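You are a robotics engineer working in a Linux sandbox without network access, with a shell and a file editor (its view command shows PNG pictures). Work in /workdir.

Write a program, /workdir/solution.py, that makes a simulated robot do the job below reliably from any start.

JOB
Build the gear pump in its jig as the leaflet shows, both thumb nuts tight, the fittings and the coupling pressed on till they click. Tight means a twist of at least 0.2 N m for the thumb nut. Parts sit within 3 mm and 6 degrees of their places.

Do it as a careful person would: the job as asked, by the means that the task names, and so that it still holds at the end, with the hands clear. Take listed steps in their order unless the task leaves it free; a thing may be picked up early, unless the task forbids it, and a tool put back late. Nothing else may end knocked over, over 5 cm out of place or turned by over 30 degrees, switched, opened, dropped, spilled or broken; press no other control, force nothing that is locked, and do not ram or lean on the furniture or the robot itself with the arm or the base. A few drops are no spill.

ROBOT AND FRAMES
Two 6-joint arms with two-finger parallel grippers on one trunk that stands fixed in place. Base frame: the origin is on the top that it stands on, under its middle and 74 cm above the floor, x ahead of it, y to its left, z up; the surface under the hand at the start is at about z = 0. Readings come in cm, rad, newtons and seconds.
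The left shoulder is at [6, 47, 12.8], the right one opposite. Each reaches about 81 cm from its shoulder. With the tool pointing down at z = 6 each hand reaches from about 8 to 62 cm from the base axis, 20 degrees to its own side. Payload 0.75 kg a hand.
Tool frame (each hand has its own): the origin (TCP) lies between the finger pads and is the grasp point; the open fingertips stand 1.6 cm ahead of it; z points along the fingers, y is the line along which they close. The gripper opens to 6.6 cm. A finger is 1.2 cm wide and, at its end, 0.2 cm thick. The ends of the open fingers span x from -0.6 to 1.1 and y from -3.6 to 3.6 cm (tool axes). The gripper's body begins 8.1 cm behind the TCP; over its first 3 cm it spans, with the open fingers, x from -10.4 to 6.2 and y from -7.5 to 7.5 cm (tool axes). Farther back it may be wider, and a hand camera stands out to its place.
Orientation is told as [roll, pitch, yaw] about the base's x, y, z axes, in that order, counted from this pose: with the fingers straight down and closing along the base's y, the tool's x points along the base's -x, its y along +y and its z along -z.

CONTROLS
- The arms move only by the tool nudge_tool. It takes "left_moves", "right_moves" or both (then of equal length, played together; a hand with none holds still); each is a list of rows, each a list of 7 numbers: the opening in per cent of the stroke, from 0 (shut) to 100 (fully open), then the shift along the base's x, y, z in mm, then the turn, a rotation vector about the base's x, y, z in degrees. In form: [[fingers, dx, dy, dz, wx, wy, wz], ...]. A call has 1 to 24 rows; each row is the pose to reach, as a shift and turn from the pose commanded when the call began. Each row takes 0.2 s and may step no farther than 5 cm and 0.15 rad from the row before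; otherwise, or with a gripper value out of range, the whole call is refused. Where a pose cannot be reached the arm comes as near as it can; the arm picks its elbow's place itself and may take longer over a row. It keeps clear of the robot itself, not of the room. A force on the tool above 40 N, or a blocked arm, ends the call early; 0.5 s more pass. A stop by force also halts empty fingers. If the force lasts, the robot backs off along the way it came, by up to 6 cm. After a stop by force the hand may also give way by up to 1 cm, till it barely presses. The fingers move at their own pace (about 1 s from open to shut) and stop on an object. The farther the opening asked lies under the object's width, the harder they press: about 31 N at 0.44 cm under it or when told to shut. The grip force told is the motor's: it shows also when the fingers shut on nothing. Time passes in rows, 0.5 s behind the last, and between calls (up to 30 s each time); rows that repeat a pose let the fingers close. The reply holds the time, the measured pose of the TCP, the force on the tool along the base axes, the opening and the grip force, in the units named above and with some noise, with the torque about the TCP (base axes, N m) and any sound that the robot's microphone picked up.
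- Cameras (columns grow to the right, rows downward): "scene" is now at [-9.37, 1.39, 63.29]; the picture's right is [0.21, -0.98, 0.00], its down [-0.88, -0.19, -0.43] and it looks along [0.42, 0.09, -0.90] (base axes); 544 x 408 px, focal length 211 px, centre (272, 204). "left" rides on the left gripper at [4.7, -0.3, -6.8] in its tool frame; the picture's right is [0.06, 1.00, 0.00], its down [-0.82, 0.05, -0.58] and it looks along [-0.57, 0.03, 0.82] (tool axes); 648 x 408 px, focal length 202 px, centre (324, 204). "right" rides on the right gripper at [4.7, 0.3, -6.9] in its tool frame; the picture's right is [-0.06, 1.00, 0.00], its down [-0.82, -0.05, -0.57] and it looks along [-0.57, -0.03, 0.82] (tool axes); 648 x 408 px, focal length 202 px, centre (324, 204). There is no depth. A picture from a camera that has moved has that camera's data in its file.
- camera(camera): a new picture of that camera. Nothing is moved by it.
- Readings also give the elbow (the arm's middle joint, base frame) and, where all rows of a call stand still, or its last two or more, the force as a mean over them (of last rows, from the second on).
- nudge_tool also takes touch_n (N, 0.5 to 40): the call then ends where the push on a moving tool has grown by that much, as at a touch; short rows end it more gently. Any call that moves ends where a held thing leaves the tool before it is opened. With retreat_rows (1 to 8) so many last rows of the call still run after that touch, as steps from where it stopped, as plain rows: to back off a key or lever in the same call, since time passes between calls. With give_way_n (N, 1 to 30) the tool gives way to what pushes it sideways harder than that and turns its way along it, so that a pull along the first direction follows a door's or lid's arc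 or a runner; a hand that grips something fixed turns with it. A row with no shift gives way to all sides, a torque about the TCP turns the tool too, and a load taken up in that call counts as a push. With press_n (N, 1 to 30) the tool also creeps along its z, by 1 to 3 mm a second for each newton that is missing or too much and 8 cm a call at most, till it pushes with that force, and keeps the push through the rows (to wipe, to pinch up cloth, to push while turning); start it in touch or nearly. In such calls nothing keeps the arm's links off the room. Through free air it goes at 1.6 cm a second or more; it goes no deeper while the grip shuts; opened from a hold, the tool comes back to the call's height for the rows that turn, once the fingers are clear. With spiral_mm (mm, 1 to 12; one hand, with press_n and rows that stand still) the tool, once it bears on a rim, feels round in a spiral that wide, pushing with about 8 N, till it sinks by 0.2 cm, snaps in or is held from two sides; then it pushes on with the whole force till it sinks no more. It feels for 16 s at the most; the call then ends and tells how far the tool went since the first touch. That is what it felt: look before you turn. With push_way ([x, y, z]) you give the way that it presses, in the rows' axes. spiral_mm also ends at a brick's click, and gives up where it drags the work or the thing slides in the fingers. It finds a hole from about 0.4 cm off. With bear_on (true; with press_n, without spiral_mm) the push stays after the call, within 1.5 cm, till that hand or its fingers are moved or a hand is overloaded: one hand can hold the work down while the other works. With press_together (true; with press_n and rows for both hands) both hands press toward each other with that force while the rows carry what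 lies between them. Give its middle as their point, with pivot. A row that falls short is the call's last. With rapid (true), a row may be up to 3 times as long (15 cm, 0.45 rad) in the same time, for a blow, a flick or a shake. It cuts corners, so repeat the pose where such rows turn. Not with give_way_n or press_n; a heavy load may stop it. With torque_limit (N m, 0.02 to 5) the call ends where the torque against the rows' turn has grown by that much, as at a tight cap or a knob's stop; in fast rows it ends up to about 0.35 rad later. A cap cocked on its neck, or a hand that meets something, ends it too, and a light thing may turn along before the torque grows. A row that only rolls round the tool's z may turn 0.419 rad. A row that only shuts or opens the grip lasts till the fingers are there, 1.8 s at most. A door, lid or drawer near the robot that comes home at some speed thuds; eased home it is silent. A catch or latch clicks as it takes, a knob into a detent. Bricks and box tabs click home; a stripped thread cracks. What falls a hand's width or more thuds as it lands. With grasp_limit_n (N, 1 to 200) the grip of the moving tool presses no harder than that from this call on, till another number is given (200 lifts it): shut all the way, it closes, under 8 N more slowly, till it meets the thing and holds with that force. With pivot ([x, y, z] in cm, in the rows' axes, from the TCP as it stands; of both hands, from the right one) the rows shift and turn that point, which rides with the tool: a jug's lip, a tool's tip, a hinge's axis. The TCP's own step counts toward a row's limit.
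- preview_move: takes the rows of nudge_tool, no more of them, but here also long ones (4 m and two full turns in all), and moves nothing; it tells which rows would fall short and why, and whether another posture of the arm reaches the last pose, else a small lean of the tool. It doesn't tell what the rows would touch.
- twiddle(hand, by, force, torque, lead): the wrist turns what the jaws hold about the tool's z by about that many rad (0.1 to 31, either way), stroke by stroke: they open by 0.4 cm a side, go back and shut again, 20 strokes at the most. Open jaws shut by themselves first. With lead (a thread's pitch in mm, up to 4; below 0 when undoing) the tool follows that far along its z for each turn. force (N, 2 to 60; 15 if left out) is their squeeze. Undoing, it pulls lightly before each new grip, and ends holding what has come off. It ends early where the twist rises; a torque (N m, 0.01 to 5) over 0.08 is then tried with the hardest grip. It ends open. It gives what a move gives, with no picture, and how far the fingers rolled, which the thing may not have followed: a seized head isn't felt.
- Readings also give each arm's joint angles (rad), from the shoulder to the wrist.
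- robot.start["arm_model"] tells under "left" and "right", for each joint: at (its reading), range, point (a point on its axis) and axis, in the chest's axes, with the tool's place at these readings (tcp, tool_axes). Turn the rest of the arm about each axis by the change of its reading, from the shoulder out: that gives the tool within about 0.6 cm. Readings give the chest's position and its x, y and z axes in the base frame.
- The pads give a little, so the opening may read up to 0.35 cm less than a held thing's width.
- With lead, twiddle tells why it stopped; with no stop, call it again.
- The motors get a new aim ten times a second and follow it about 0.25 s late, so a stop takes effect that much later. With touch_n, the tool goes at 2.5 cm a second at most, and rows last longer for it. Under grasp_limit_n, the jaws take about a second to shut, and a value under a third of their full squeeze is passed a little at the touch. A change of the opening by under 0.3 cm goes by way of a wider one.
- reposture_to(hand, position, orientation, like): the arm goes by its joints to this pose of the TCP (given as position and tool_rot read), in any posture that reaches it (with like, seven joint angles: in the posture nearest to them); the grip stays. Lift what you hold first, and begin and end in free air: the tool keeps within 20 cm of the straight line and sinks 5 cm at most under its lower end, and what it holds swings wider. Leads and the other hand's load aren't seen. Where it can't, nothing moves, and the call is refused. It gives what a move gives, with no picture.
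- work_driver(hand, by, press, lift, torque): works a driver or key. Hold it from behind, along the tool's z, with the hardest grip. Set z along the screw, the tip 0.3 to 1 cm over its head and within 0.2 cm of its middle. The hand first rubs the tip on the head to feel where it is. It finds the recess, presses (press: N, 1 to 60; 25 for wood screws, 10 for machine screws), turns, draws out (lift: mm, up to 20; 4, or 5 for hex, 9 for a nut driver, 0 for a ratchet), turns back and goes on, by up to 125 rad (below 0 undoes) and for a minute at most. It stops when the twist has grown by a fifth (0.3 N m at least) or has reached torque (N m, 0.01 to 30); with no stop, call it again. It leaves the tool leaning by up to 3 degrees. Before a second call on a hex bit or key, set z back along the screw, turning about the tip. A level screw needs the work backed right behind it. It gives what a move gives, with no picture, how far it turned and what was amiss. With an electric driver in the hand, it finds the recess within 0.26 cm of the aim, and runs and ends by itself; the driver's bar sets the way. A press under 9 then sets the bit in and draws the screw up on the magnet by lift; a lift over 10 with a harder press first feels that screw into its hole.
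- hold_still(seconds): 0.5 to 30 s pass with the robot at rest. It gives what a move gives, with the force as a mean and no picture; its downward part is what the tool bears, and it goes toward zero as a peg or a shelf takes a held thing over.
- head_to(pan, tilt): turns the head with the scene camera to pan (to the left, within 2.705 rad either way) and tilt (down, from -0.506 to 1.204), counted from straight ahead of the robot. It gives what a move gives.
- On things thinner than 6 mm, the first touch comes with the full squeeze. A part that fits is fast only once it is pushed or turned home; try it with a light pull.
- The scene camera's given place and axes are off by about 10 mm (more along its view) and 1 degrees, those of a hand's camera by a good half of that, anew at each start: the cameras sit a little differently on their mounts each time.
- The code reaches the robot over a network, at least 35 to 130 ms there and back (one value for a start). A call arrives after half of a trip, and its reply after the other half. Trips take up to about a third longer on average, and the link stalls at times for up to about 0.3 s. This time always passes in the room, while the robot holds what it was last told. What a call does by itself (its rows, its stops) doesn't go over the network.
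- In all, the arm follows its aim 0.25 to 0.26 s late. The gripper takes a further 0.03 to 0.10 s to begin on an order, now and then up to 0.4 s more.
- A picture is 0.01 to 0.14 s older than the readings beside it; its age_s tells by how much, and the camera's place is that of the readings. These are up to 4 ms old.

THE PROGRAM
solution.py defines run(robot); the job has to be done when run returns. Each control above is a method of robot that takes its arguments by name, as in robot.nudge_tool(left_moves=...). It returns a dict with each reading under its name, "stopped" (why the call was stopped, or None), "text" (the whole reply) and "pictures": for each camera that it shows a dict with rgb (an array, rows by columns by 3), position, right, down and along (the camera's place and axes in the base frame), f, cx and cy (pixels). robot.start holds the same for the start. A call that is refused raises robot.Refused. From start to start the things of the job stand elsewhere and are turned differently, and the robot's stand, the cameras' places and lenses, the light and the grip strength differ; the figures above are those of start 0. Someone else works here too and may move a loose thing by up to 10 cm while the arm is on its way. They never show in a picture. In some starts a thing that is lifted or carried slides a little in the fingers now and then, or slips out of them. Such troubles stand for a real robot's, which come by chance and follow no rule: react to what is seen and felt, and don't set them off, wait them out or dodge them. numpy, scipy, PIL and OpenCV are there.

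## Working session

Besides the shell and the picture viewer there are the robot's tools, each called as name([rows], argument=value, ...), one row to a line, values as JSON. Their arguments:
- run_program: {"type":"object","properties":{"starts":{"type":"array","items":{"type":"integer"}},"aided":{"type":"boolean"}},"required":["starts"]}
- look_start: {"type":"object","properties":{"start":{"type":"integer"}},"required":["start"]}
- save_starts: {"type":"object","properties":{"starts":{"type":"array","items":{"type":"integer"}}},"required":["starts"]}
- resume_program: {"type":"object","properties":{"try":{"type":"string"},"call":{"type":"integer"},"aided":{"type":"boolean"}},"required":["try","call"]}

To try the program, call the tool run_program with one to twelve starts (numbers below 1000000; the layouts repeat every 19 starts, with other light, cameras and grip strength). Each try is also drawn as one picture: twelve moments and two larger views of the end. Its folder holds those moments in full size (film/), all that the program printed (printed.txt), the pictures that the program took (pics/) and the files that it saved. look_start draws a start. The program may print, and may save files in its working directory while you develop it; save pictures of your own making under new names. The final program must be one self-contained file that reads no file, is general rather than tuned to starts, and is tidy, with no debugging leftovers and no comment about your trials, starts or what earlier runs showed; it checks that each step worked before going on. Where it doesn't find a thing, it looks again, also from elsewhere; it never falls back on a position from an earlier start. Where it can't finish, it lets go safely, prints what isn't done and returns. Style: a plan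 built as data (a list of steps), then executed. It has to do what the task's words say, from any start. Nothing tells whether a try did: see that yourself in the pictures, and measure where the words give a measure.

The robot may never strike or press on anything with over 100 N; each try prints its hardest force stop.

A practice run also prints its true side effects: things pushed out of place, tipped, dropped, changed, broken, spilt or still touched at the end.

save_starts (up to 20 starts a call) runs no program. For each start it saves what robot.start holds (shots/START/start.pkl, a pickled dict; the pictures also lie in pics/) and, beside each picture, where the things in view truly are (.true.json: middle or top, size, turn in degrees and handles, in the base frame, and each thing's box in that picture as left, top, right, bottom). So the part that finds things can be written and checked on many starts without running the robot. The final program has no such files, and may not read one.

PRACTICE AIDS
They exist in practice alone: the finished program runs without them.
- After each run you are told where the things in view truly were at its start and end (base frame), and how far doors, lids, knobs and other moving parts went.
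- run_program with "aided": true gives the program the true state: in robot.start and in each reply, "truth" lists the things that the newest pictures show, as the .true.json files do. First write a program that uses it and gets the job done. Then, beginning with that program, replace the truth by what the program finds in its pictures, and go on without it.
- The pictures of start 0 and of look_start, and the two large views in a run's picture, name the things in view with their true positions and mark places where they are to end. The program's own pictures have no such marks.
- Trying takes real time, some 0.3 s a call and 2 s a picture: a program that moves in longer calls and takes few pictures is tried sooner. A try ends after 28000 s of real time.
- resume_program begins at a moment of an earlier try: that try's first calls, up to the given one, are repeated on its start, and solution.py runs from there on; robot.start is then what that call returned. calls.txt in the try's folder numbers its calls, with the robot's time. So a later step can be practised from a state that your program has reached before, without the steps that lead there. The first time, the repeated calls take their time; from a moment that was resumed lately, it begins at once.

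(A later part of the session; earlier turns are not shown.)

```bash
cd /workdir; ls; ls dev tmp runs; cat dev/kin.py; cat dev/vis0.py; cat dev/ex.py
```

```text
dev
pics
runs
shots
solution.py
start0
tmp
dev:
__pycache__
ex.py
kin.py
vis0.py

runs:
002_start1
003_start0
004_start0
005_start0
005_start1
006_start13
006_start3
007_start1
007_start13
007_start14
007_start5
008_start26
008_start7

tmp:
a.png
an1.py
an2.py
an3.py
an4.py
an5.py
an5b.py
an6.py
an7.py
b.png
c.png
lay0.png
lay1.png
lay2.png
lay3.png
lay4.png
lst.py
s0.png
s1.png
s2.png
s3.png
import numpy as np
from scipy.spatial.transform import Rotation as Ro
R0=np.diag([-1.,1,-1])
def rot(rpy): return Ro.from_euler('xyz',rpy).as_matrix()@R0
def rv(w): return Ro.from_rotvec(w).as_matrix()
def lg(R): return Ro.from_matrix(R).as_rotvec()
J6=[0,1,3,4,5,6]
class Kin:
    def __init__(s,start,h):
        m=start['arm_model'][h]; c=np.array([0,0,12.8])
        s.at=np.array(m['at'])[J6]; s.rng=np.array(m['range'])[J6]
        s.pt=np.array(m['point'])[J6]+c; a=np.array(m['axis'])[J6]; s.ax=a/np.linalg.norm(a,axis=1)[:,None]
        s.p=np.array(m['tcp'])+c; u,_,v=np.linalg.svd(np.array(m['tool_axes']).T); s.R=u@v
    def fk(s,q,jac=False):
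        R=np.eye(3); t=np.zeros(3); A=[];P=[]
        for i in range(6):
            A.append(R@s.ax[i]); P.append(R@s.pt[i]+t)
            Ri=rv(s.ax[i]*(q[i]-s.at[i])); t=R@(s.pt[i]-Ri@s.pt[i])+t; R=R@Ri
        p=R@s.p+t
        if not jac: return p,R@s.R
        A=np.array(A);P=np.array(P)
        return p,R@s.R,np.vstack([np.cross(A,p-P).T,A.T])
    def ik(s,p,R,q):
        q=np.array(q,float)
        for _ in range(40):
            p1,R1,J=s.fk(q,True); e=np.r_[p-p1,lg(R@R1.T)]
            d=np.linalg.solve(J,e); m=np.abs(d).max()
            q+=d*min(1,0.3/max(m,1e-9))
            if m<1e-6: break
        return q
import numpy as np, cv2
from kin import rv,lg,rot
from scipy.ndimage import map_coordinates
class View:
    def __init__(s,p):
        s.rgb=np.asarray(p['rgb']); s.img=cv2.GaussianBlur(s.rgb.astype(np.float32),(0,0),0.7)
        s.f=p['f']; s.c=np.array([p['cx'],p['cy']])-0.5
        s.p=np.array(p['position'],float); u,_,v=np.linalg.svd(np.array([p['right'],p['down'],p['along']]).T); s.R=u@v
        s.p0=s.p.copy(); s.R0=s.R.copy()
    def proj(s,P,p=None,R=None):
        Q=(P-(s.p if p is None else p))@(s.R if R is None else R)
        return Q[...,:2]/Q[...,2:]*s.f+s.c
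    def ray(s,uv):
        d=np.r_[(np.array(uv)-s.c)/s.f,1]; return s.R@d
    def onz(s,uv,z):
        d=s.ray(uv); return s.p+d*(z-s.p[2])/d[2]
    def samp(s,uv):
        return cv2.remap(s.img,uv[...,0].astype(np.float32),uv[...,1].astype(np.float32),cv2.INTER_CUBIC,borderMode=cv2.BORDER_REPLICATE)
def circle(c,r,n=24,a0=0,a1=2*np.pi):
    a=a0+(np.arange(n)+.5)/n*(a1-a0); u=np.c_[np.cos(a),np.sin(a),0*a]
    return np.array(c)+r*u, np.c_[-u[:,1],u[:,0],0*a]
def seg(a,b,n):
    a=np.array(a,float);b=np.array(b,float); t=(np.arange(n)+.5)/n
    return a+t[:,None]*(b-a), np.tile((b-a)/np.linalg.norm(b-a),(n,1))
def rect(hx,hy,z,cut=0.5,step=0.4,c=(0,0)):
    o=np.array([c[0],c[1],0]); nx=int(round(2*(hx-cut)/step)) if np.isscalar(step) else step[0]; ny=int(round(2*(hy-cut)/step)) if np.isscalar(step) else step[1]
    return [seg(o+[hx,-hy+cut,z],o+[hx,hy-cut,z],ny),seg(o+[hx-cut,hy,z],o+[-hx+cut,hy,z],nx),seg(o+[-hx,hy-cut,z],o+[-hx,-hy+cut,z],ny),seg(o+[-hx+cut,-hy,z],o+[hx-cut,-hy,z],nx)]
def cat(L): return np.vstack([a for a,b in L]),np.vstack([b for a,b in L])
def edges(v,P,T,reach,sign=None):
    uv=v.proj(P); t=v.proj(P+T*0.01)-uv; t/=np.linalg.norm(t,axis=1)[:,None]; n=np.c_[-t[:,1],t[:,0]]
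    s=np.arange(-reach-1,reach+1.01,0.5)
    S=v.samp(uv[:,None]+n[:,None]*s[None,:,None])
    D=S[:,2:]-S[:,:-2]; s=s[1:-1]
    G=np.linalg.norm(D,axis=2) if sign is None else np.maximum(D.sum(2)*sign[:,None],0)/1.7
    pk=(G[:,1:-1]>=G[:,:-2])&(G[:,1:-1]>=G[:,2:])
    k=np.argmax(G[:,1:-1]*pk*np.exp(-0.5*(s[1:-1]/reach)**2),1)+1; i=np.arange(len(k))
    a,b,c=G[i,k-1],G[i,k],G[i,k+1]
    d=s[k]+0.5*np.clip(0.5*(a-c)/np.minimum(a-2*b+c,-1e-6),-1,1)
    h,w=v.img.shape[:2]
    ok=(b>8)&(uv[:,0]>3)&(uv[:,1]>3)&(uv[:,0]<w-4)&(uv[:,1]<h-4)
    return uv+n*d[:,None],n,ok,b
def draw(v,P,sc=3,box=None,col=(0,0,255),im=None):
    if im is None: im=cv2.resize(v.rgb[:,:,::-1],None,fx=sc,fy=sc,interpolation=cv2.INTER_CUBIC)
    for u in v.proj(P):
        if np.abs(u).max()<2000: cv2.circle(im,tuple(np.round(((u+.5)*sc-.5)*16).astype(int)),16,col,-1,cv2.LINE_AA,4)
    return im
import numpy as np, os, sys, time, pickle
from scipy.spatial.transform import Rotation as Ro
R0=np.diag([-1.,1,-1])
def rot(rpy): return Ro.from_euler('xyz',rpy).as_matrix()@R0
class X:
    def __init__(s,robot):
        s.r=robot; s.last=robot.start; s.log=[]
        s.cmd={h:[np.array(s.last[h+'_position']),rot(s.last[h+'_tool_rot'])] for h in('left','right')}
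        s.g={'left':100,'right':100}
    def go(s,h,p,R=None,g=None,v=3,**kw):
        p=np.array(p,float); R=s.cmd[h][1] if R is None else R
        g=s.g[h] if g is None else g; s.g[h]=g
        d=p-s.cmd[h][0]; w=Ro.from_matrix(R@s.cmd[h][1].T).as_rotvec()
        n=int(max(1,np.ceil(np.linalg.norm(d)/v),np.ceil(np.linalg.norm(w)/0.12)))
        while n>0:
            m=min(n,24)
            rows=[[g,*(d*10*k/n),*np.degrees(w*k/n)] for k in range(1,m+1)]
            r=s.r.nudge_tool(**{h+'_moves':[[float(x) for x in q] for q in rows]},**kw)
            d=d*(1-m/n); w=w*(1-m/n); n-=m
        s.cmd[h]=[p,R]; s.last=r
        if r['stopped'] or any('reach' in k for k in r): s.show(h,r,'cmd %s'%np.round(p,2))
        return r
    def show(s,h,r,pre=''):
        print(pre,'t',r['t'],r[h+'_position'],r[h+'_tool_rot'],'F',r[h+'_wrist_force'],'T',r[h+'_ft_torque'],'w',r[h+'_gripper_width'],r[h+'_finger_force'],r['stopped'] or '',{k:v for k,v in r.items() if k not in s.r.start and 'allow' not in k} or '')
    def pic(s,c,tag=''):
        r=s.r.camera(camera=c); r['tag']=tag; r['cam']=c; s.log.append(r); return r
    def save(s): pickle.dump(s.log,open('log.pkl','wb'))
```

View /workdir/start0/pics/000_scene.png

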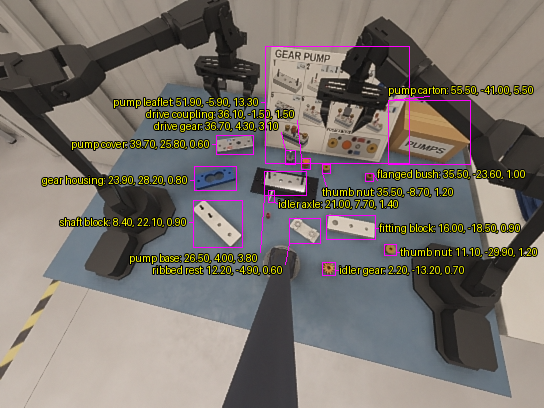

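```bash
cd /workdir; cat tmp/lst.py; python tmp/lst.py | head -150; ls runs/004_start0/pics | head -80
```

```text
import json,glob
for s in range(19):
    th={}
    for c in ['scene','right','left']:
        d=json.load(open(f'shots/{s}/pics/000_{c}.true.json'))
        for t in d['things']:
            th[(t['name'],tuple(t['centre']))]=t
    print('---',s)
    for k,t in sorted(th.items()):
        print(f"{t['name']:16s}",t['centre'],t['size'],t['yaw'],t['tilt'],t['foot_top_z'], {k:v for k,v in t.items() if k not in('name','centre','size','yaw','tilt','foot_top_z','box')} or '')
--- 0
drive coupling   [36.1, -1.5, 1.5] [2.5, 2.5, 3.0] 149.0 0 [0.0, 3.0] 
drive gear       [36.7, 4.3, 3.1] [3.5, 3.5, 6.2] -93.0 0 [0.0, 6.2] 
fitting block    [16.0, -18.5, 0.9] [14.0, 4.6, 1.8] -90.0 0 [0.0, 1.8] 
flanged bush     [35.5, -23.6, 1.0] [2.2, 2.2, 2.0] 72.0 0 [0.0, 2.0] 
gear housing     [23.9, 28.2, 0.8] [13.4, 5.4, 1.5] -60.0 0 [0.0, 1.5] 
idler axle       [21.0, 7.7, 1.4] [1.0, 1.0, 3.8] -87.0 54 [-0.2, 3.1] 
idler gear       [2.2, -13.2, 0.7] [3.5, 3.5, 1.4] -126.0 0 [0.0, 1.4] 
inlet fitting    [31.4, -1.4, 2.4] [1.3, 1.3, 3.1] 0.0 0 [0.8, 3.9] 
pump base        [26.5, 4.0, 3.8] [13.4, 5.4, 5.9] -90.0 0 [0.8, 6.7] 
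pump carton      [55.5, -41.0, 5.5] [20.0, 14.0, 11.0] -95.0 0 [0.0, 11.0] 
pump cover       [39.7, 25.8, 0.6] [13.4, 5.4, 1.2] 114.0 0 [0.0, 1.2] 
pump leaflet     [51.9, -5.9, 13.3] [42.0, 19.3, 26.5] -88.0 0 [0.0, 26.5] 
ribbed rest      [12.2, -4.9, 0.6] [9.0, 3.6, 1.2] -115.0 0 [0.0, 1.2] 
shaft block      [8.4, 22.1, 0.9] [17.6, 4.6, 1.8] -120.0 0 [0.0, 1.8] 
thumb nut        [11.1, -29.9, 1.2] [2.7, 2.7, 2.4] -27.0 0 [0.0, 2.4] 
thumb nut        [35.5, -8.7, 1.2] [2.7, 2.7, 2.4] -40.0 0 [0.0, 2.4] 
--- 1
dowel            [21.8, 31.3, 2.3] [0.8, 0.8, 3.6] -79.0 0 [0.5, 4.1] 
dowel            [22.6, 27.3, 2.3] [0.8, 0.8, 3.6] -79.0 0 [0.5, 4.1] 
drive coupling   [17.8, -37.6, 1.5] [2.5, 2.5, 3.0] -44.0 0 [0.0, 3.0] 
drive gear       [24.5, 41.2, 3.1] [3.5, 3.5, 6.2] 176.0 0 [0.0, 6.2] 
flanged bush     [30.9, 16.3, 1.0] [2.2, 2.2, 2.0] -149.0 0 [0.0, 2.0] 
gear housing     [3.5, 16.1, 0.8] [13.4, 5.4, 1.5] -135.0 0 [0.0, 1.5] 
idler gear       [44.5, 33.7, 0.7] [3.5, 3.5, 1.4] 118.0 0 [0.0, 1.4] 
inlet fitting    [17.5, 10.9, 1.6] [1.3, 1.3, 3.1] -36.0 0 [0.0, 3.1] 
pump base        [31.5, -1.0, 3.8] [13.4, 5.4, 5.9] -90.0 0 [0.8, 6.7] 
pump cover       [38.4, 19.7, 0.6] [13.4, 5.4, 1.2] -92.0 0 [0.0, 1.2] 
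ribbed rest      [20.7, -2.0, 0.6] [9.0, 3.6, 1.2] -84.0 0 [0.0, 1.2] 
shaft block      [23.0, 24.8, 0.9] [17.6, 4.6, 1.8] -79.0 0 [0.0, 1.8] 
small washer     [20.4, 0.6, 1.4] [2.0, 2.0, 0.3] -84.0 0 [1.2, 1.5] 
small washer     [20.9, -4.6, 1.4] [2.0, 2.0, 0.3] -84.0 0 [1.2, 1.5] 
thumb nut        [28.6, -32.9, 1.2] [2.7, 2.7, 2.4] -136.0 0 [0.0, 2.4] 
thumb nut        [42.7, -18.7, 1.2] [2.7, 2.7, 2.4] -67.0 0 [0.0, 2.4] 
--- 2
dowel            [23.5, 20.5, 2.3] [0.8, 0.8, 3.6] -76.0 0 [0.5, 4.1] 
dowel            [24.4, 16.6, 2.3] [0.8, 0.8, 3.6] -76.0 0 [0.5, 4.1] 
drive coupling   [34.4, -44.7, 1.5] [2.5, 2.5, 3.0] 168.0 0 [0.0, 3.0] 
drive gear       [47.5, -16.6, 3.1] [3.5, 3.5, 6.2] 14.0 0 [0.0, 6.2] 
fitting block    [26.0, -28.5, 0.9] [14.0, 4.6, 1.8] -90.0 0 [0.0, 1.8] 
flanged bush     [29.8, -12.6, 1.0] [2.2, 2.2, 2.0] -150.0 0 [0.0, 2.0] 
gear housing     [35.3, 19.4, 0.8] [13.4, 5.4, 1.5] -97.0 0 [0.0, 1.5] 
idler axle       [27.3, 30.3, 1.9] [1.0, 1.0, 3.8] -8.0 0 [0.0, 3.8] 
idler gear       [24.9, 0.9, 0.7] [3.5, 3.5, 1.4] -126.0 0 [0.0, 1.4] 
outlet fitting   [31.9, -40.0, 1.6] [1.3, 1.3, 3.1] 93.0 0 [0.0, 3.1] 
pump base        [36.5, -6.0, 3.8] [13.4, 5.4, 5.9] -90.0 0 [0.8, 6.7] 
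pump cover       [45.0, 16.8, 0.6] [13.4, 5.4, 1.2] -101.0 0 [0.0, 1.2] 
small washer     [25.0, -12.6, 1.4] [2.0, 2.0, 0.3] -90.0 0 [1.2, 1.5] 
small washer     [25.0, -7.4, 1.4] [2.0, 2.0, 0.3] -90.0 0 [1.2, 1.5] 
thumb nut        [12.9, -34.7, 1.2] [2.7, 2.7, 2.4] -157.0 0 [0.0, 2.4] 
thumb nut        [49.5, -5.3, 1.2] [2.7, 2.7, 2.4] -146.0 0 [0.0, 2.4] 
--- 3
drive coupling   [25.9, -22.6, 1.5] [2.5, 2.5, 3.0] 166.0 0 [0.0, 3.0] 
drive gear       [34.8, 4.9, 3.1] [3.5, 3.5, 6.2] -146.0 0 [0.0, 6.2] 
flanged bush     [16.4, -10.7, 1.0] [2.2, 2.2, 2.0] -109.0 0 [0.0, 2.0] 
gear housing     [34.4, 17.9, 0.8] [13.4, 5.4, 1.5] -115.0 0 [0.0, 1.5] 
idler axle       [24.8, 13.8, 1.9] [1.0, 1.0, 3.8] -36.0 0 [0.0, 3.8] 
idler gear       [38.7, -2.1, 0.7] [3.5, 3.5, 1.4] -150.0 0 [0.0, 1.4] 
inlet fitting    [41.7, 3.0, 1.6] [1.3, 1.3, 3.1] 63.0 0 [0.0, 3.1] 
outlet fitting   [9.5, -23.6, 1.6] [1.3, 1.3, 3.1] 39.0 0 [0.0, 3.1] 
pump base        [26.5, -1.0, 3.8] [13.4, 5.4, 5.9] -90.0 0 [0.8, 6.7] 
pump cover       [28.7, 34.3, 0.6] [13.4, 5.4, 1.2] 173.0 0 [0.0, 1.2] 
pump leaflet     [55.4, -9.8, 13.3] [42.0, 19.3, 26.5] -87.0 0 [0.0, 26.5] 
ribbed rest      [12.3, 0.9, 0.6] [9.0, 3.6, 1.2] -116.0 0 [0.0, 1.2] 
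small washer     [11.1, -1.4, 1.4] [2.0, 2.0, 0.3] -116.0 0 [1.2, 1.5] 
small washer     [13.4, 3.3, 1.4] [2.0, 2.0, 0.3] -116.0 0 [1.2, 1.5] 
thumb nut        [38.5, -16.0, 1.2] [2.7, 2.7, 2.4] -14.0 0 [0.0, 2.4] 
thumb nut        [41.3, -23.3, 1.2] [2.7, 2.7, 2.4] -137.0 0 [0.0, 2.4] 
--- 4
drive coupling   [45.1, -12.2, 1.5] [2.5, 2.5, 3.0] -151.0 0 [0.0, 3.0] 
drive gear       [30.1, -5.7, 3.1] [3.5, 3.5, 6.2] -9.0 0 [0.0, 6.2] 
fitting block    [26.0, -28.5, 0.9] [14.0, 4.6, 1.8] -90.0 0 [0.0, 1.8] 
flanged bush     [24.9, 3.0, 1.0] [2.2, 2.2, 2.0] 44.0 0 [0.0, 2.0] 
gear housing     [31.3, 17.1, 0.8] [13.4, 5.4, 1.5] -106.0 0 [0.0, 1.5] 
idler axle       [45.0, -3.3, 1.9] [1.0, 1.0, 3.8] 16.0 0 [0.0, 3.8] 
idler gear       [15.1, -13.2, 0.7] [3.5, 3.5, 1.4] -171.0 0 [0.0, 1.4] 
inlet fitting    [48.5, -34.5, 1.6] [1.3, 1.3, 3.1] -124.0 0 [0.0, 3.1] 
outlet fitting   [39.8, -27.6, 1.6] [1.3, 1.3, 3.1] -29.0 0 [0.0, 3.1] 
pump base        [36.5, -6.0, 3.8] [13.4, 5.4, 5.9] -90.0 0 [0.8, 6.7] 
pump cover       [54.3, 24.7, 0.6] [13.4, 5.4, 1.2] 17.0 0 [0.0, 1.2] 
ribbed rest      [21.4, -12.1, 0.6] [9.0, 3.6, 1.2] -101.0 0 [0.0, 1.2] 
shaft block      [14.0, 5.1, 0.9] [17.6, 4.6, 1.8] -113.0 0 [0.0, 1.8] 
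small washer     [21.9, -9.6, 1.4] [2.0, 2.0, 0.3] -101.0 0 [1.2, 1.5] 
thumb nut        [32.6, -21.6, 1.2] [2.7, 2.7, 2.4] 59.0 0 [0.0, 2.4] 
thumb nut        [48.6, 0.6, 1.2] [2.7, 2.7, 2.4] -98.0 0 [0.0, 2.4] 
--- 5
drive coupling   [2.5, -22.0, 1.5] [2.5, 2.5, 3.0] 159.0 0 [0.0, 3.0] 
drive gear       [8.1, 15.8, 3.1] [3.5, 3.5, 6.2] -120.0 0 [0.0, 6.2] 
flanged bush     [40.2, -13.7, 1.0] [2.2, 2.2, 2.0] -115.0 0 [0.0, 2.0] 
gear housing     [39.7, 0.8, 0.8] [13.4, 5.4, 1.5] -91.0 0 [0.0, 1.5] 
idler axle       [1.7, 27.7, 1.9] [1.0, 1.0, 3.8] -118.0 0 [0.0, 3.8] 
idler gear       [14.8, -0.9, 0.7] [3.5, 3.5, 1.4] 93.0 0 [0.0, 1.4] 
inlet fitting    [-3.2, -25.6, 1.6] [1.3, 1.3, 3.1] 62.0 0 [0.0, 3.1] 
outlet fitting   [4.0, -31.5, 1.6] [1.3, 1.3, 3.1] -107.0 0 [0.0, 3.1] 
pump base        [26.5, -6.0, 3.8] [13.4, 5.4, 5.9] -90.0 0 [0.8, 6.7] 
pump cover       [35.2, 17.8, 0.6] [13.4, 5.4, 1.2] -112.0 0 [0.0, 1.2] 
pump leaflet     [54.8, -8.4, 13.3] [42.0, 19.3, 26.5] -90.0 0 [0.0, 26.5] 
shaft block      [20.6, 15.8, 0.9] [17.6, 4.6, 1.8] -78.0 0 [0.0, 1.8] 
small washer     [11.1, -11.0, 1.4] [2.0, 2.0, 0.3] -60.0 0 [1.2, 1.5] 
small washer     [13.7, -15.5, 1.4] [2.0, 2.0, 0.3] -60.0 0 [1.2, 1.5] 
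thumb nut        [27.7, -38.1, 1.2] [2.7, 2.7, 2.4] -139.0 0 [0.0, 2.4] 
thumb nut        [28.5, -22.7, 1.2] [2.7, 2.7, 2.4] -51.0 0 [0.0, 2.4] 
--- 6
drive coupling   [49.0, -15.9, 1.5] [2.5, 2.5, 3.0] -95.0 0 [0.0, 3.0] 
drive gear       [11.5, 27.6, 3.1] [3.5, 3.5, 6.2] -46.0 0 [0.0, 6.2] 
flanged bush     [35.7, -22.9, 1.0] [2.2, 2.2, 2.0] -143.0 0 [0.0, 2.0] 
gear housing     [26.3, 15.8, 0.8] [13.4, 5.4, 1.5] -62.0 0 [0.0, 1.5] 
idler axle       [43.6, 6.9, 1.9] [1.0, 1.0, 3.8] 132.0 0 [0.0, 3.8] 
idler gear       [49.5, 7.1, 0.7] [3.5, 3.5, 1.4] -12.0 0 [0.0, 1.4] 
inlet fitting    [41.8, -30.1, 1.6] [1.3, 1.3, 3.1] -107.0 0 [0.0, 3.1] 
outlet fitting   [26.6, -2.9, 1.6] [1.3, 1.3, 3.1] 11.0 0 [0.0, 3.1] 
pump base        [36.5, -6.0, 3.8] [13.4, 5.4, 5.9] -90.0 0 [0.8, 6.7] 
pump cover       [45.3, 24.3, 0.6] [13.4, 5.4, 1.2] -118.0 0 [0.0, 1.2] 
ribbed rest      [22.5, -11.2, 0.6] [9.0, 3.6, 1.2] -64.0 0 [0.0, 1.2] 
shaft block      [16.2, 14.7, 0.9] [17.6, 4.6, 1.8] -88.0 0 [0.0, 1.8] 
small washer     [21.4, -8.8, 1.4] [2.0, 2.0, 0.3] -64.0 0 [1.2, 1.5] 
small washer     [23.7, -13.5, 1.4] [2.0, 2.0, 0.3] -64.0 0 [1.2, 1.5] 
thumb nut        [43.6, -36.3, 1.2] [2.7, 2.7, 2.4] 123.0 0 [0.0, 2.4] 
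thumb nut        [49.4, -21.6, 1.2] [2.7, 2.7, 2.4] -65.0 0 [0.0, 2.4] 
--- 7
drive coupling   [21.9, -21.8, 1.5] [2.5, 2.5, 3.0] -61.0 0 [0.0, 3.0] 
drive gear       [17.9, 29.4, 3.1] [3.5, 3.5, 6.2] -101.0 0 [0.0, 6.2] 
flanged bush     [38.2, 1.3, 1.0] [2.2, 2.2, 2.0] 98.0 0 [0.0, 2.0] 
gear housing     [25.6, 20.6, 0.8] [13.4, 5.4, 1.5] -96.0 0 [0.0, 1.5] 
idler axle       [33.4, 6.9, 1.9] [1.0, 1.0, 3.8] -158.0 0 [0.0, 3.8] 
idler gear       [1.0, 9.5, 0.7] [3.5, 3.5, 1.4] -3.0 0 [0.0, 1.4] 
inlet fitting    [38.2, -24.4, 1.6] [1.3, 1.3, 3.1] -168.0 0 [0.0, 3.1] 
outlet fitting   [31.6, -21.4, 1.6] [1.3, 1.3, 3.1] 81.0 0 [0.0, 3.1] 
pump base        [26.5, -6.0, 3.8] [13.4, 5.4, 5.9] -90.0 0 [0.8, 6.7] 
pump cover       [36.4, 16.8, 0.6] [13.4, 5.4, 1.2] -120.0 0 [0.0, 1.2] 
pump leaflet     [54.5, -5.9, 13.3] [42.0, 19.3, 26.5] -87.0 0 [0.0, 26.5] 
shaft block      [14.2, 11.3, 0.9] [17.6, 4.6, 1.8] -85.0 0 [0.0, 1.8] 
small washer     [11.4, -12.6, 1.4] [2.0, 2.0, 0.3] -61.0 0 [1.2, 1.5] 
small washer     [13.9, -17.1, 1.4] [2.0, 2.0, 0.3] -61.0 0 [1.2, 1.5] 
thumb nut        [19.2, -39.2, 1.2] [2.7, 2.7, 2.4] -169.0 0 [0.0, 2.4] 
thumb nut        [39.0, -13.3, 1.2] [2.7, 2.7, 2.4] 30.0 0 [0.0, 2.4] 
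--- 8
drive coupling   [15.3, -21.6, 1.5] [2.5, 2.5, 3.0] -58.0 0 [0.0, 3.0] 
drive gear       [8.2, 16.2, 3.1] [3.5, 3.5, 6.2] -6.0 0 [0.0, 6.2] 
fitting block    [26.0, -28.5, 0.9] [14.0, 4.6, 1.8] -90.0 0 [0.0, 1.8] 
flanged bush     [34.7, -39.7, 1.0] [2.2, 2.2, 2.0] -73.0 0 [0.0, 2.0] 
gear housing     [34.4, 16.9, 0.8] [13.4, 5.4, 1.5] -85.0 0 [0.0, 1.5] 
idler gear       [35.9, 30.3, 0.7] [3.5, 3.5, 1.4] 147.0 0 [0.0, 1.4] 
inlet fitting    [42.0, -19.3, 1.6] [1.3, 1.3, 3.1] 39.0 0 [0.0, 3.1] 
outlet fitting   [27.6, -18.1, 1.6] [1.3, 1.3, 3.1] -145.0 0 [0.0, 3.1] 
pump base        [36.5, -6.0, 3.8] [13.4, 5.4, 5.9] -90.0 0 [0.8, 6.7] 
pump cover       [42.9, 18.4, 0.6] [13.4, 5.4, 1.2] -94.0 0 [0.0, 1.2] 
pump leaflet     [62.7, -8.5, 13.3] [42.0, 19.3, 26.5] -84.0 0 [0.0, 26.5] 
ribbed rest      [23.7, -10.5, 0.6] [9.0, 3.6, 1.2] -89.0 0 [0.0, 1.2] 
shaft block      [25.2, 20.4, 0.9] [17.6, 4.6, 1.8] -81.0 0 [0.0, 1.8] 
000_left.json
000_left.png
000_right.json
000_right.png
000_scene.json
000_scene.png
003_right.json
003_right.png
006_right.json
006_right.png
008_right.json
008_right.png
010_right.json
010_right.png
012_right.json
012_right.png
015_right.json
015_right.png
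017_right.json
017_right.png
019_right.json
019_right.png
025_right.json
025_right.png
030_right.json
030_right.png
034_right.json
034_right.png
039_right.json
039_right.png
044_right.json
044_right.png
048_right.json
048_right.png
053_right.json
053_right.png
057_right.json
057_right.png
062_right.json
062_right.png
067_right.json
067_right.png
073_left.json
073_left.png
077_left.json
077_left.png
082_left.json
082_left.png
086_left.json
086_left.png
091_left.json
091_left.png
095_left.json
095_left.png
100_left.json
100_left.png
```

View /workdir/tmp/lay2.png

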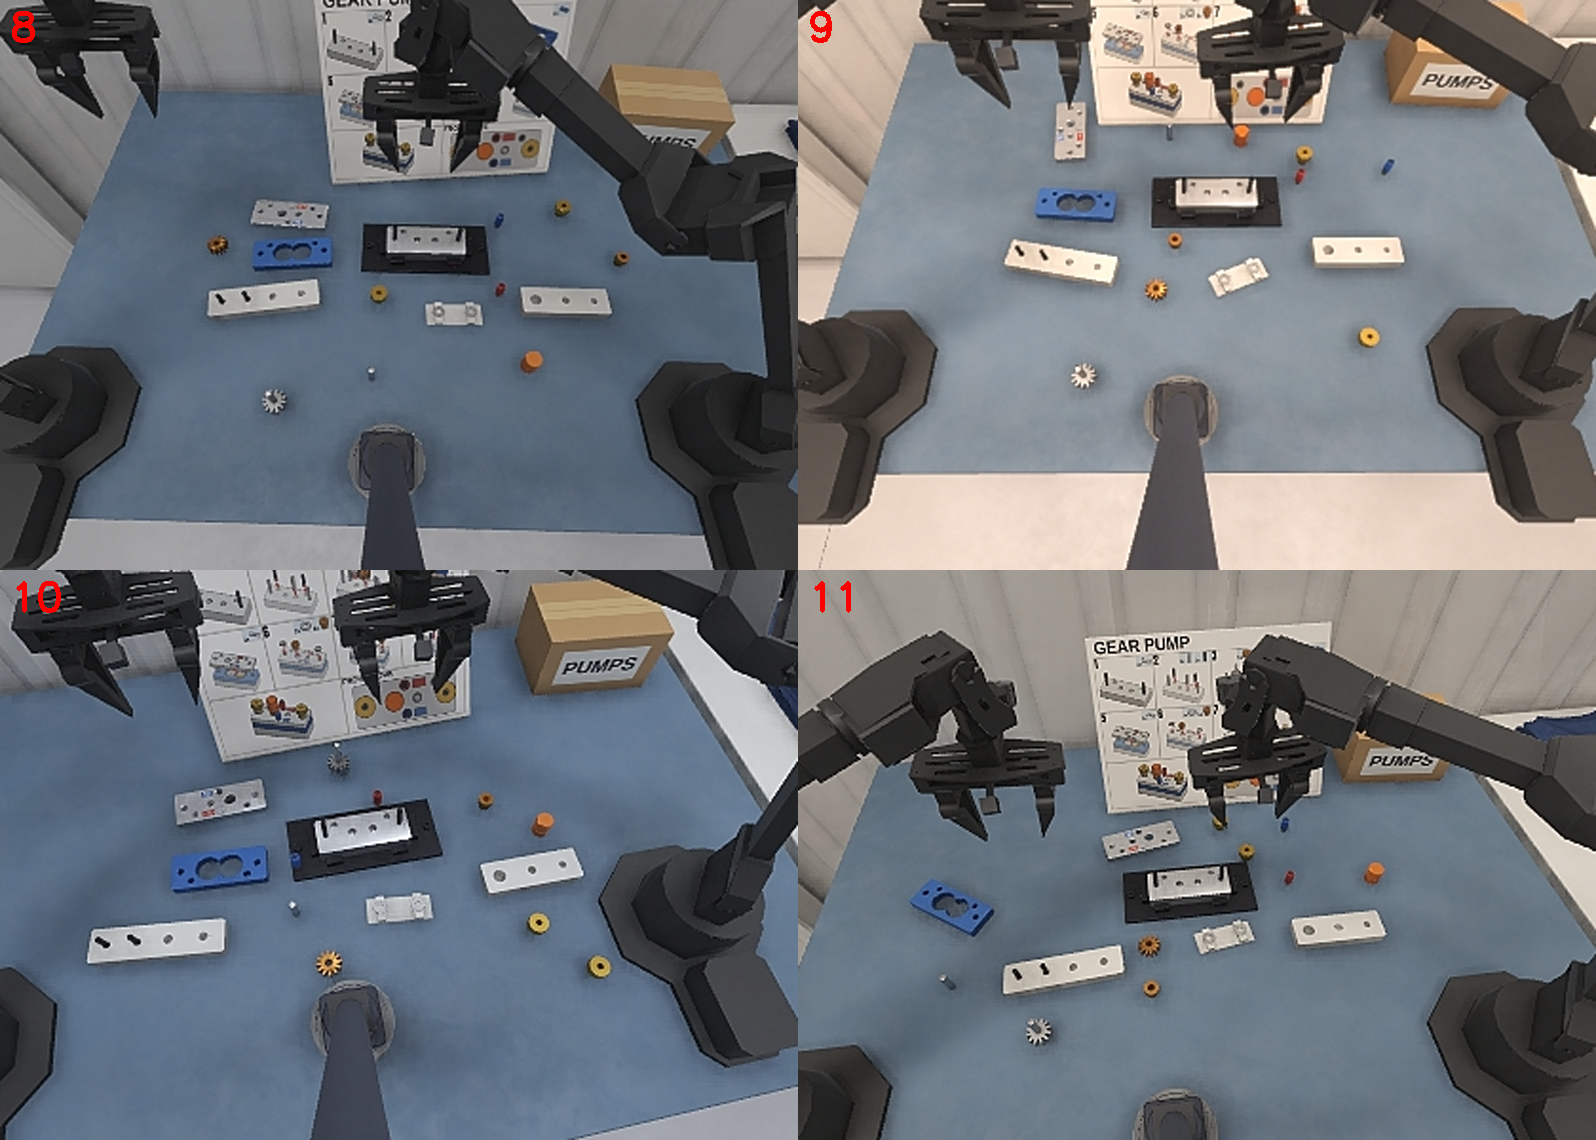

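```bash
cd /workdir; python - <<'E'
import pickle,numpy as np,cv2
L=pickle.load(open('runs/004_start0/log.pkl','rb'))
print(len(L))
ims=[]
for i,r in enumerate(L):
    p=r['pictures'][r['cam']]
    print(i,r['cam'],r['tag'],np.round(p['position'],1),np.round(p['along'],2),[t['name'] for t in r.get('truth',[])][:20])
    im=np.asarray(p['rgb'])[:,:,::-1].copy()
    cv2.putText(im,str(i),(5,25),0,0.9,(0,0,255),2)
    ims.append(cv2.resize(im,(432,272)))
while len(ims)%4: ims.append(ims[0]*0)
cv2.imwrite('tmp/a.png',np.vstack([np.hstack(ims[i:i+4]) for i in range(0,len(ims),4)]))
E
```

```text
25
0 right leaf [34.  -2.6 26.9] [ 0.68 -0.03 -0.73] ['idler axle', 'drive gear', 'idler gear', 'gear housing', 'pump cover', 'flanged bush', 'inlet fitting', 'thumb nut', 'thumb nut', 'drive coupling', 'pump leaflet', 'pump base', 'ribbed rest', 'fitting block', 'shaft block', 'pump carton']
1 right leaf [ 34.1 -12.2  25.9] [ 0.67 -0.05 -0.74] ['idler axle', 'drive gear', 'idler gear', 'gear housing', 'pump cover', 'flanged bush', 'inlet fitting', 'thumb nut', 'thumb nut', 'drive coupling', 'pump leaflet', 'pump base', 'fitting block', 'ribbed rest', 'pump carton', 'shaft block']
2 right leaf [ 33.9 -22.3  26.3] [ 0.67 -0.04 -0.74] ['idler axle', 'drive gear', 'idler gear', 'gear housing', 'pump cover', 'flanged bush', 'inlet fitting', 'thumb nut', 'thumb nut', 'drive coupling', 'pump leaflet', 'pump carton', 'fitting block', 'pump base', 'shaft block', 'ribbed rest']
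3 right leaf [ 33.9 -32.2  26.7] [ 0.67 -0.03 -0.74] ['idler axle', 'drive gear', 'idler gear', 'gear housing', 'pump cover', 'flanged bush', 'inlet fitting', 'thumb nut', 'thumb nut', 'drive coupling', 'pump carton', 'pump leaflet', 'fitting block', 'shaft block', 'pump base', 'ribbed rest']
4 right leaf [ 30.3 -32.7  19.8] [ 0.67 -0.03 -0.74] ['idler axle', 'drive gear', 'idler gear', 'gear housing', 'pump cover', 'flanged bush', 'inlet fitting', 'thumb nut', 'thumb nut', 'drive coupling', 'pump carton', 'fitting block', 'pump leaflet', 'shaft block', 'ribbed rest', 'pump base']
5 right leaf [ 30.  -22.8  20.2] [ 0.68 -0.03 -0.73] ['idler axle', 'drive gear', 'idler gear', 'gear housing', 'pump cover', 'flanged bush', 'inlet fitting', 'thumb nut', 'thumb nut', 'drive coupling', 'pump leaflet', 'fitting block', 'pump carton', 'pump base', 'ribbed rest', 'shaft block']
6 right leaf [ 30.2 -13.   20.4] [ 0.68 -0.03 -0.73] ['idler axle', 'drive gear', 'idler gear', 'gear housing', 'pump cover', 'flanged bush', 'inlet fitting', 'thumb nut', 'thumb nut', 'drive coupling', 'pump leaflet', 'pump base', 'fitting block', 'ribbed rest', 'pump carton', 'shaft block']
7 right leaf [30.4 -2.5 20.1] [ 0.68 -0.03 -0.73] ['idler axle', 'drive gear', 'idler gear', 'gear housing', 'pump cover', 'flanged bush', 'inlet fitting', 'thumb nut', 'thumb nut', 'drive coupling', 'pump leaflet', 'pump base', 'ribbed rest', 'fitting block', 'shaft block', 'pump carton']
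8 right [36.7, 4.3, 10] [23.1 -7.4 22.4] [ 0.31 -0.03 -0.95] ['idler axle', 'drive gear', 'idler gear', 'gear housing', 'pump cover', 'flanged bush', 'small washer', 'small washer', 'inlet fitting', 'outlet fitting', 'thumb nut', 'thumb nut', 'drive coupling', 'pump base', 'ribbed rest', 'fitting block']
9 right [36.1, -1.5, 8] [ 22.3 -13.   20.3] [ 0.31 -0.03 -0.95] ['idler axle', 'drive gear', 'idler gear', 'gear housing', 'pump cover', 'flanged bush', 'small washer', 'inlet fitting', 'outlet fitting', 'thumb nut', 'thumb nut', 'drive coupling', 'fitting block', 'ribbed rest', 'pump base', 'pump leaflet']
10 right [35.5, -8.7, 6] [ 21.9 -20.3  18.5] [ 0.31 -0.03 -0.95] ['idler axle', 'drive gear', 'idler gear', 'gear housing', 'pump cover', 'flanged bush', 'inlet fitting', 'thumb nut', 'thumb nut', 'drive coupling', 'fitting block', 'ribbed rest', 'pump base', 'pump leaflet', 'shaft block', 'pump carton']
11 right [35.5, -23.6, 5] [ 21.8 -35.3  18. ] [ 0.31 -0.02 -0.95] ['idler axle', 'drive gear', 'idler gear', 'gear housing', 'pump cover', 'flanged bush', 'inlet fitting', 'thumb nut', 'thumb nut', 'drive coupling', 'fitting block', 'pump carton', 'ribbed rest', 'shaft block', 'pump leaflet', 'pump base']
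12 right [30.5, 4, 11] [16.9 -7.6 23.5] [ 0.31 -0.03 -0.95] ['idler axle', 'drive gear', 'idler gear', 'gear housing', 'pump cover', 'flanged bush', 'small washer', 'small washer', 'inlet fitting', 'outlet fitting', 'thumb nut', 'thumb nut', 'drive coupling', 'ribbed rest', 'fitting block', 'pump base']
13 right [26.5, 4, 11] [13.2 -7.3 22.3] [ 0.3  -0.06 -0.95] ['idler axle', 'drive gear', 'idler gear', 'gear housing', 'pump cover', 'flanged bush', 'small washer', 'small washer', 'inlet fitting', 'outlet fitting', 'thumb nut', 'thumb nut', 'drive coupling', 'ribbed rest', 'fitting block', 'pump base']
14 right [24, 4, 11] [10.6 -7.3 22.5] [ 0.3  -0.06 -0.95] ['idler axle', 'drive gear', 'idler gear', 'gear housing', 'pump cover', 'flanged bush', 'small washer', 'small washer', 'inlet fitting', 'outlet fitting', 'thumb nut', 'thumb nut', 'drive coupling', 'ribbed rest', 'fitting block', 'pump base']
15 right [12.2, -4.9, 6] [ -1.2 -16.6  18.7] [ 0.31 -0.02 -0.95] ['idler axle', 'drive gear', 'idler gear', 'gear housing', 'pump cover', 'flanged bush', 'small washer', 'inlet fitting', 'thumb nut', 'thumb nut', 'drive coupling', 'fitting block', 'ribbed rest', 'pump base', 'shaft block']
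16 right [16, -18.5, 6] [  2.5 -30.1  18.7] [ 0.31 -0.02 -0.95] ['idler axle', 'drive gear', 'idler gear', 'gear housing', 'pump cover', 'flanged bush', 'small washer', 'inlet fitting', 'thumb nut', 'thumb nut', 'drive coupling', 'fitting block', 'ribbed rest', 'shaft block', 'pump base']
17 right [2.2, -15, 6] [-11.5 -26.6  18.6] [ 0.31 -0.02 -0.95] ['idler axle', 'drive gear', 'idler gear', 'gear housing', 'pump cover', 'flanged bush', 'inlet fitting', 'thumb nut', 'thumb nut', 'drive coupling', 'fitting block', 'ribbed rest', 'shaft block', 'pump base']
18 left [39.7, 25.8, 6] [34.9 25.6 13.7] [ 0.57  0.03 -0.82] ['idler axle', 'drive gear', 'idler gear', 'gear housing', 'pump cover', 'flanged bush', 'thumb nut', 'thumb nut', 'drive coupling', 'pump base', 'shaft block', 'pump leaflet', 'fitting block', 'ribbed rest']
19 left [42.7, 25.8, 9] [37.7 25.8 16.5] [ 0.57  0.03 -0.82] ['idler axle', 'drive gear', 'idler gear', 'gear housing', 'pump cover', 'flanged bush', 'thumb nut', 'thumb nut', 'drive coupling', 'pump base', 'pump leaflet', 'fitting block', 'shaft block', 'ribbed rest']
20 left [23.9, 28.2, 6] [19.1 28.  13.9] [ 0.58  0.03 -0.82] ['idler axle', 'drive gear', 'idler gear', 'gear housing', 'pump cover', 'flanged bush', 'thumb nut', 'thumb nut', 'drive coupling', 'shaft block', 'pump base', 'fitting block', 'ribbed rest', 'pump leaflet']
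21 left [26.9, 28.2, 9] [22.3 28.  16.8] [ 0.58  0.03 -0.82] ['idler axle', 'drive gear', 'idler gear', 'gear housing', 'pump cover', 'flanged bush', 'thumb nut', 'thumb nut', 'drive coupling', 'shaft block', 'pump base', 'fitting block', 'ribbed rest', 'pump leaflet']
22 left [10, 25, 8] [ 5.  24.7 15.7] [ 0.58  0.03 -0.82] ['dowel', 'dowel', 'idler axle', 'drive gear', 'idler gear', 'gear housing', 'pump cover', 'flanged bush', 'outlet fitting', 'thumb nut', 'thumb nut', 'drive coupling', 'shaft block', 'pump base', 'ribbed rest', 'fitting block']
23 left [8, 22, 8] [ 3.3 21.7 15.7] [ 0.58  0.03 -0.82] ['dowel', 'dowel', 'idler axle', 'drive gear', 'idler gear', 'gear housing', 'pump cover', 'flanged bush', 'small washer', 'outlet fitting', 'thumb nut', 'thumb nut', 'drive coupling', 'shaft block', 'pump base', 'ribbed rest']
24 left [15, 8, 7] [10.2  7.9 14.8] [ 0.58  0.03 -0.82] ['dowel', 'dowel', 'idler axle', 'drive gear', 'idler gear', 'gear housing', 'pump cover', 'flanged bush', 'small washer', 'small washer', 'outlet fitting', 'thumb nut', 'thumb nut', 'drive coupling', 'pump base', 'shaft block']
```

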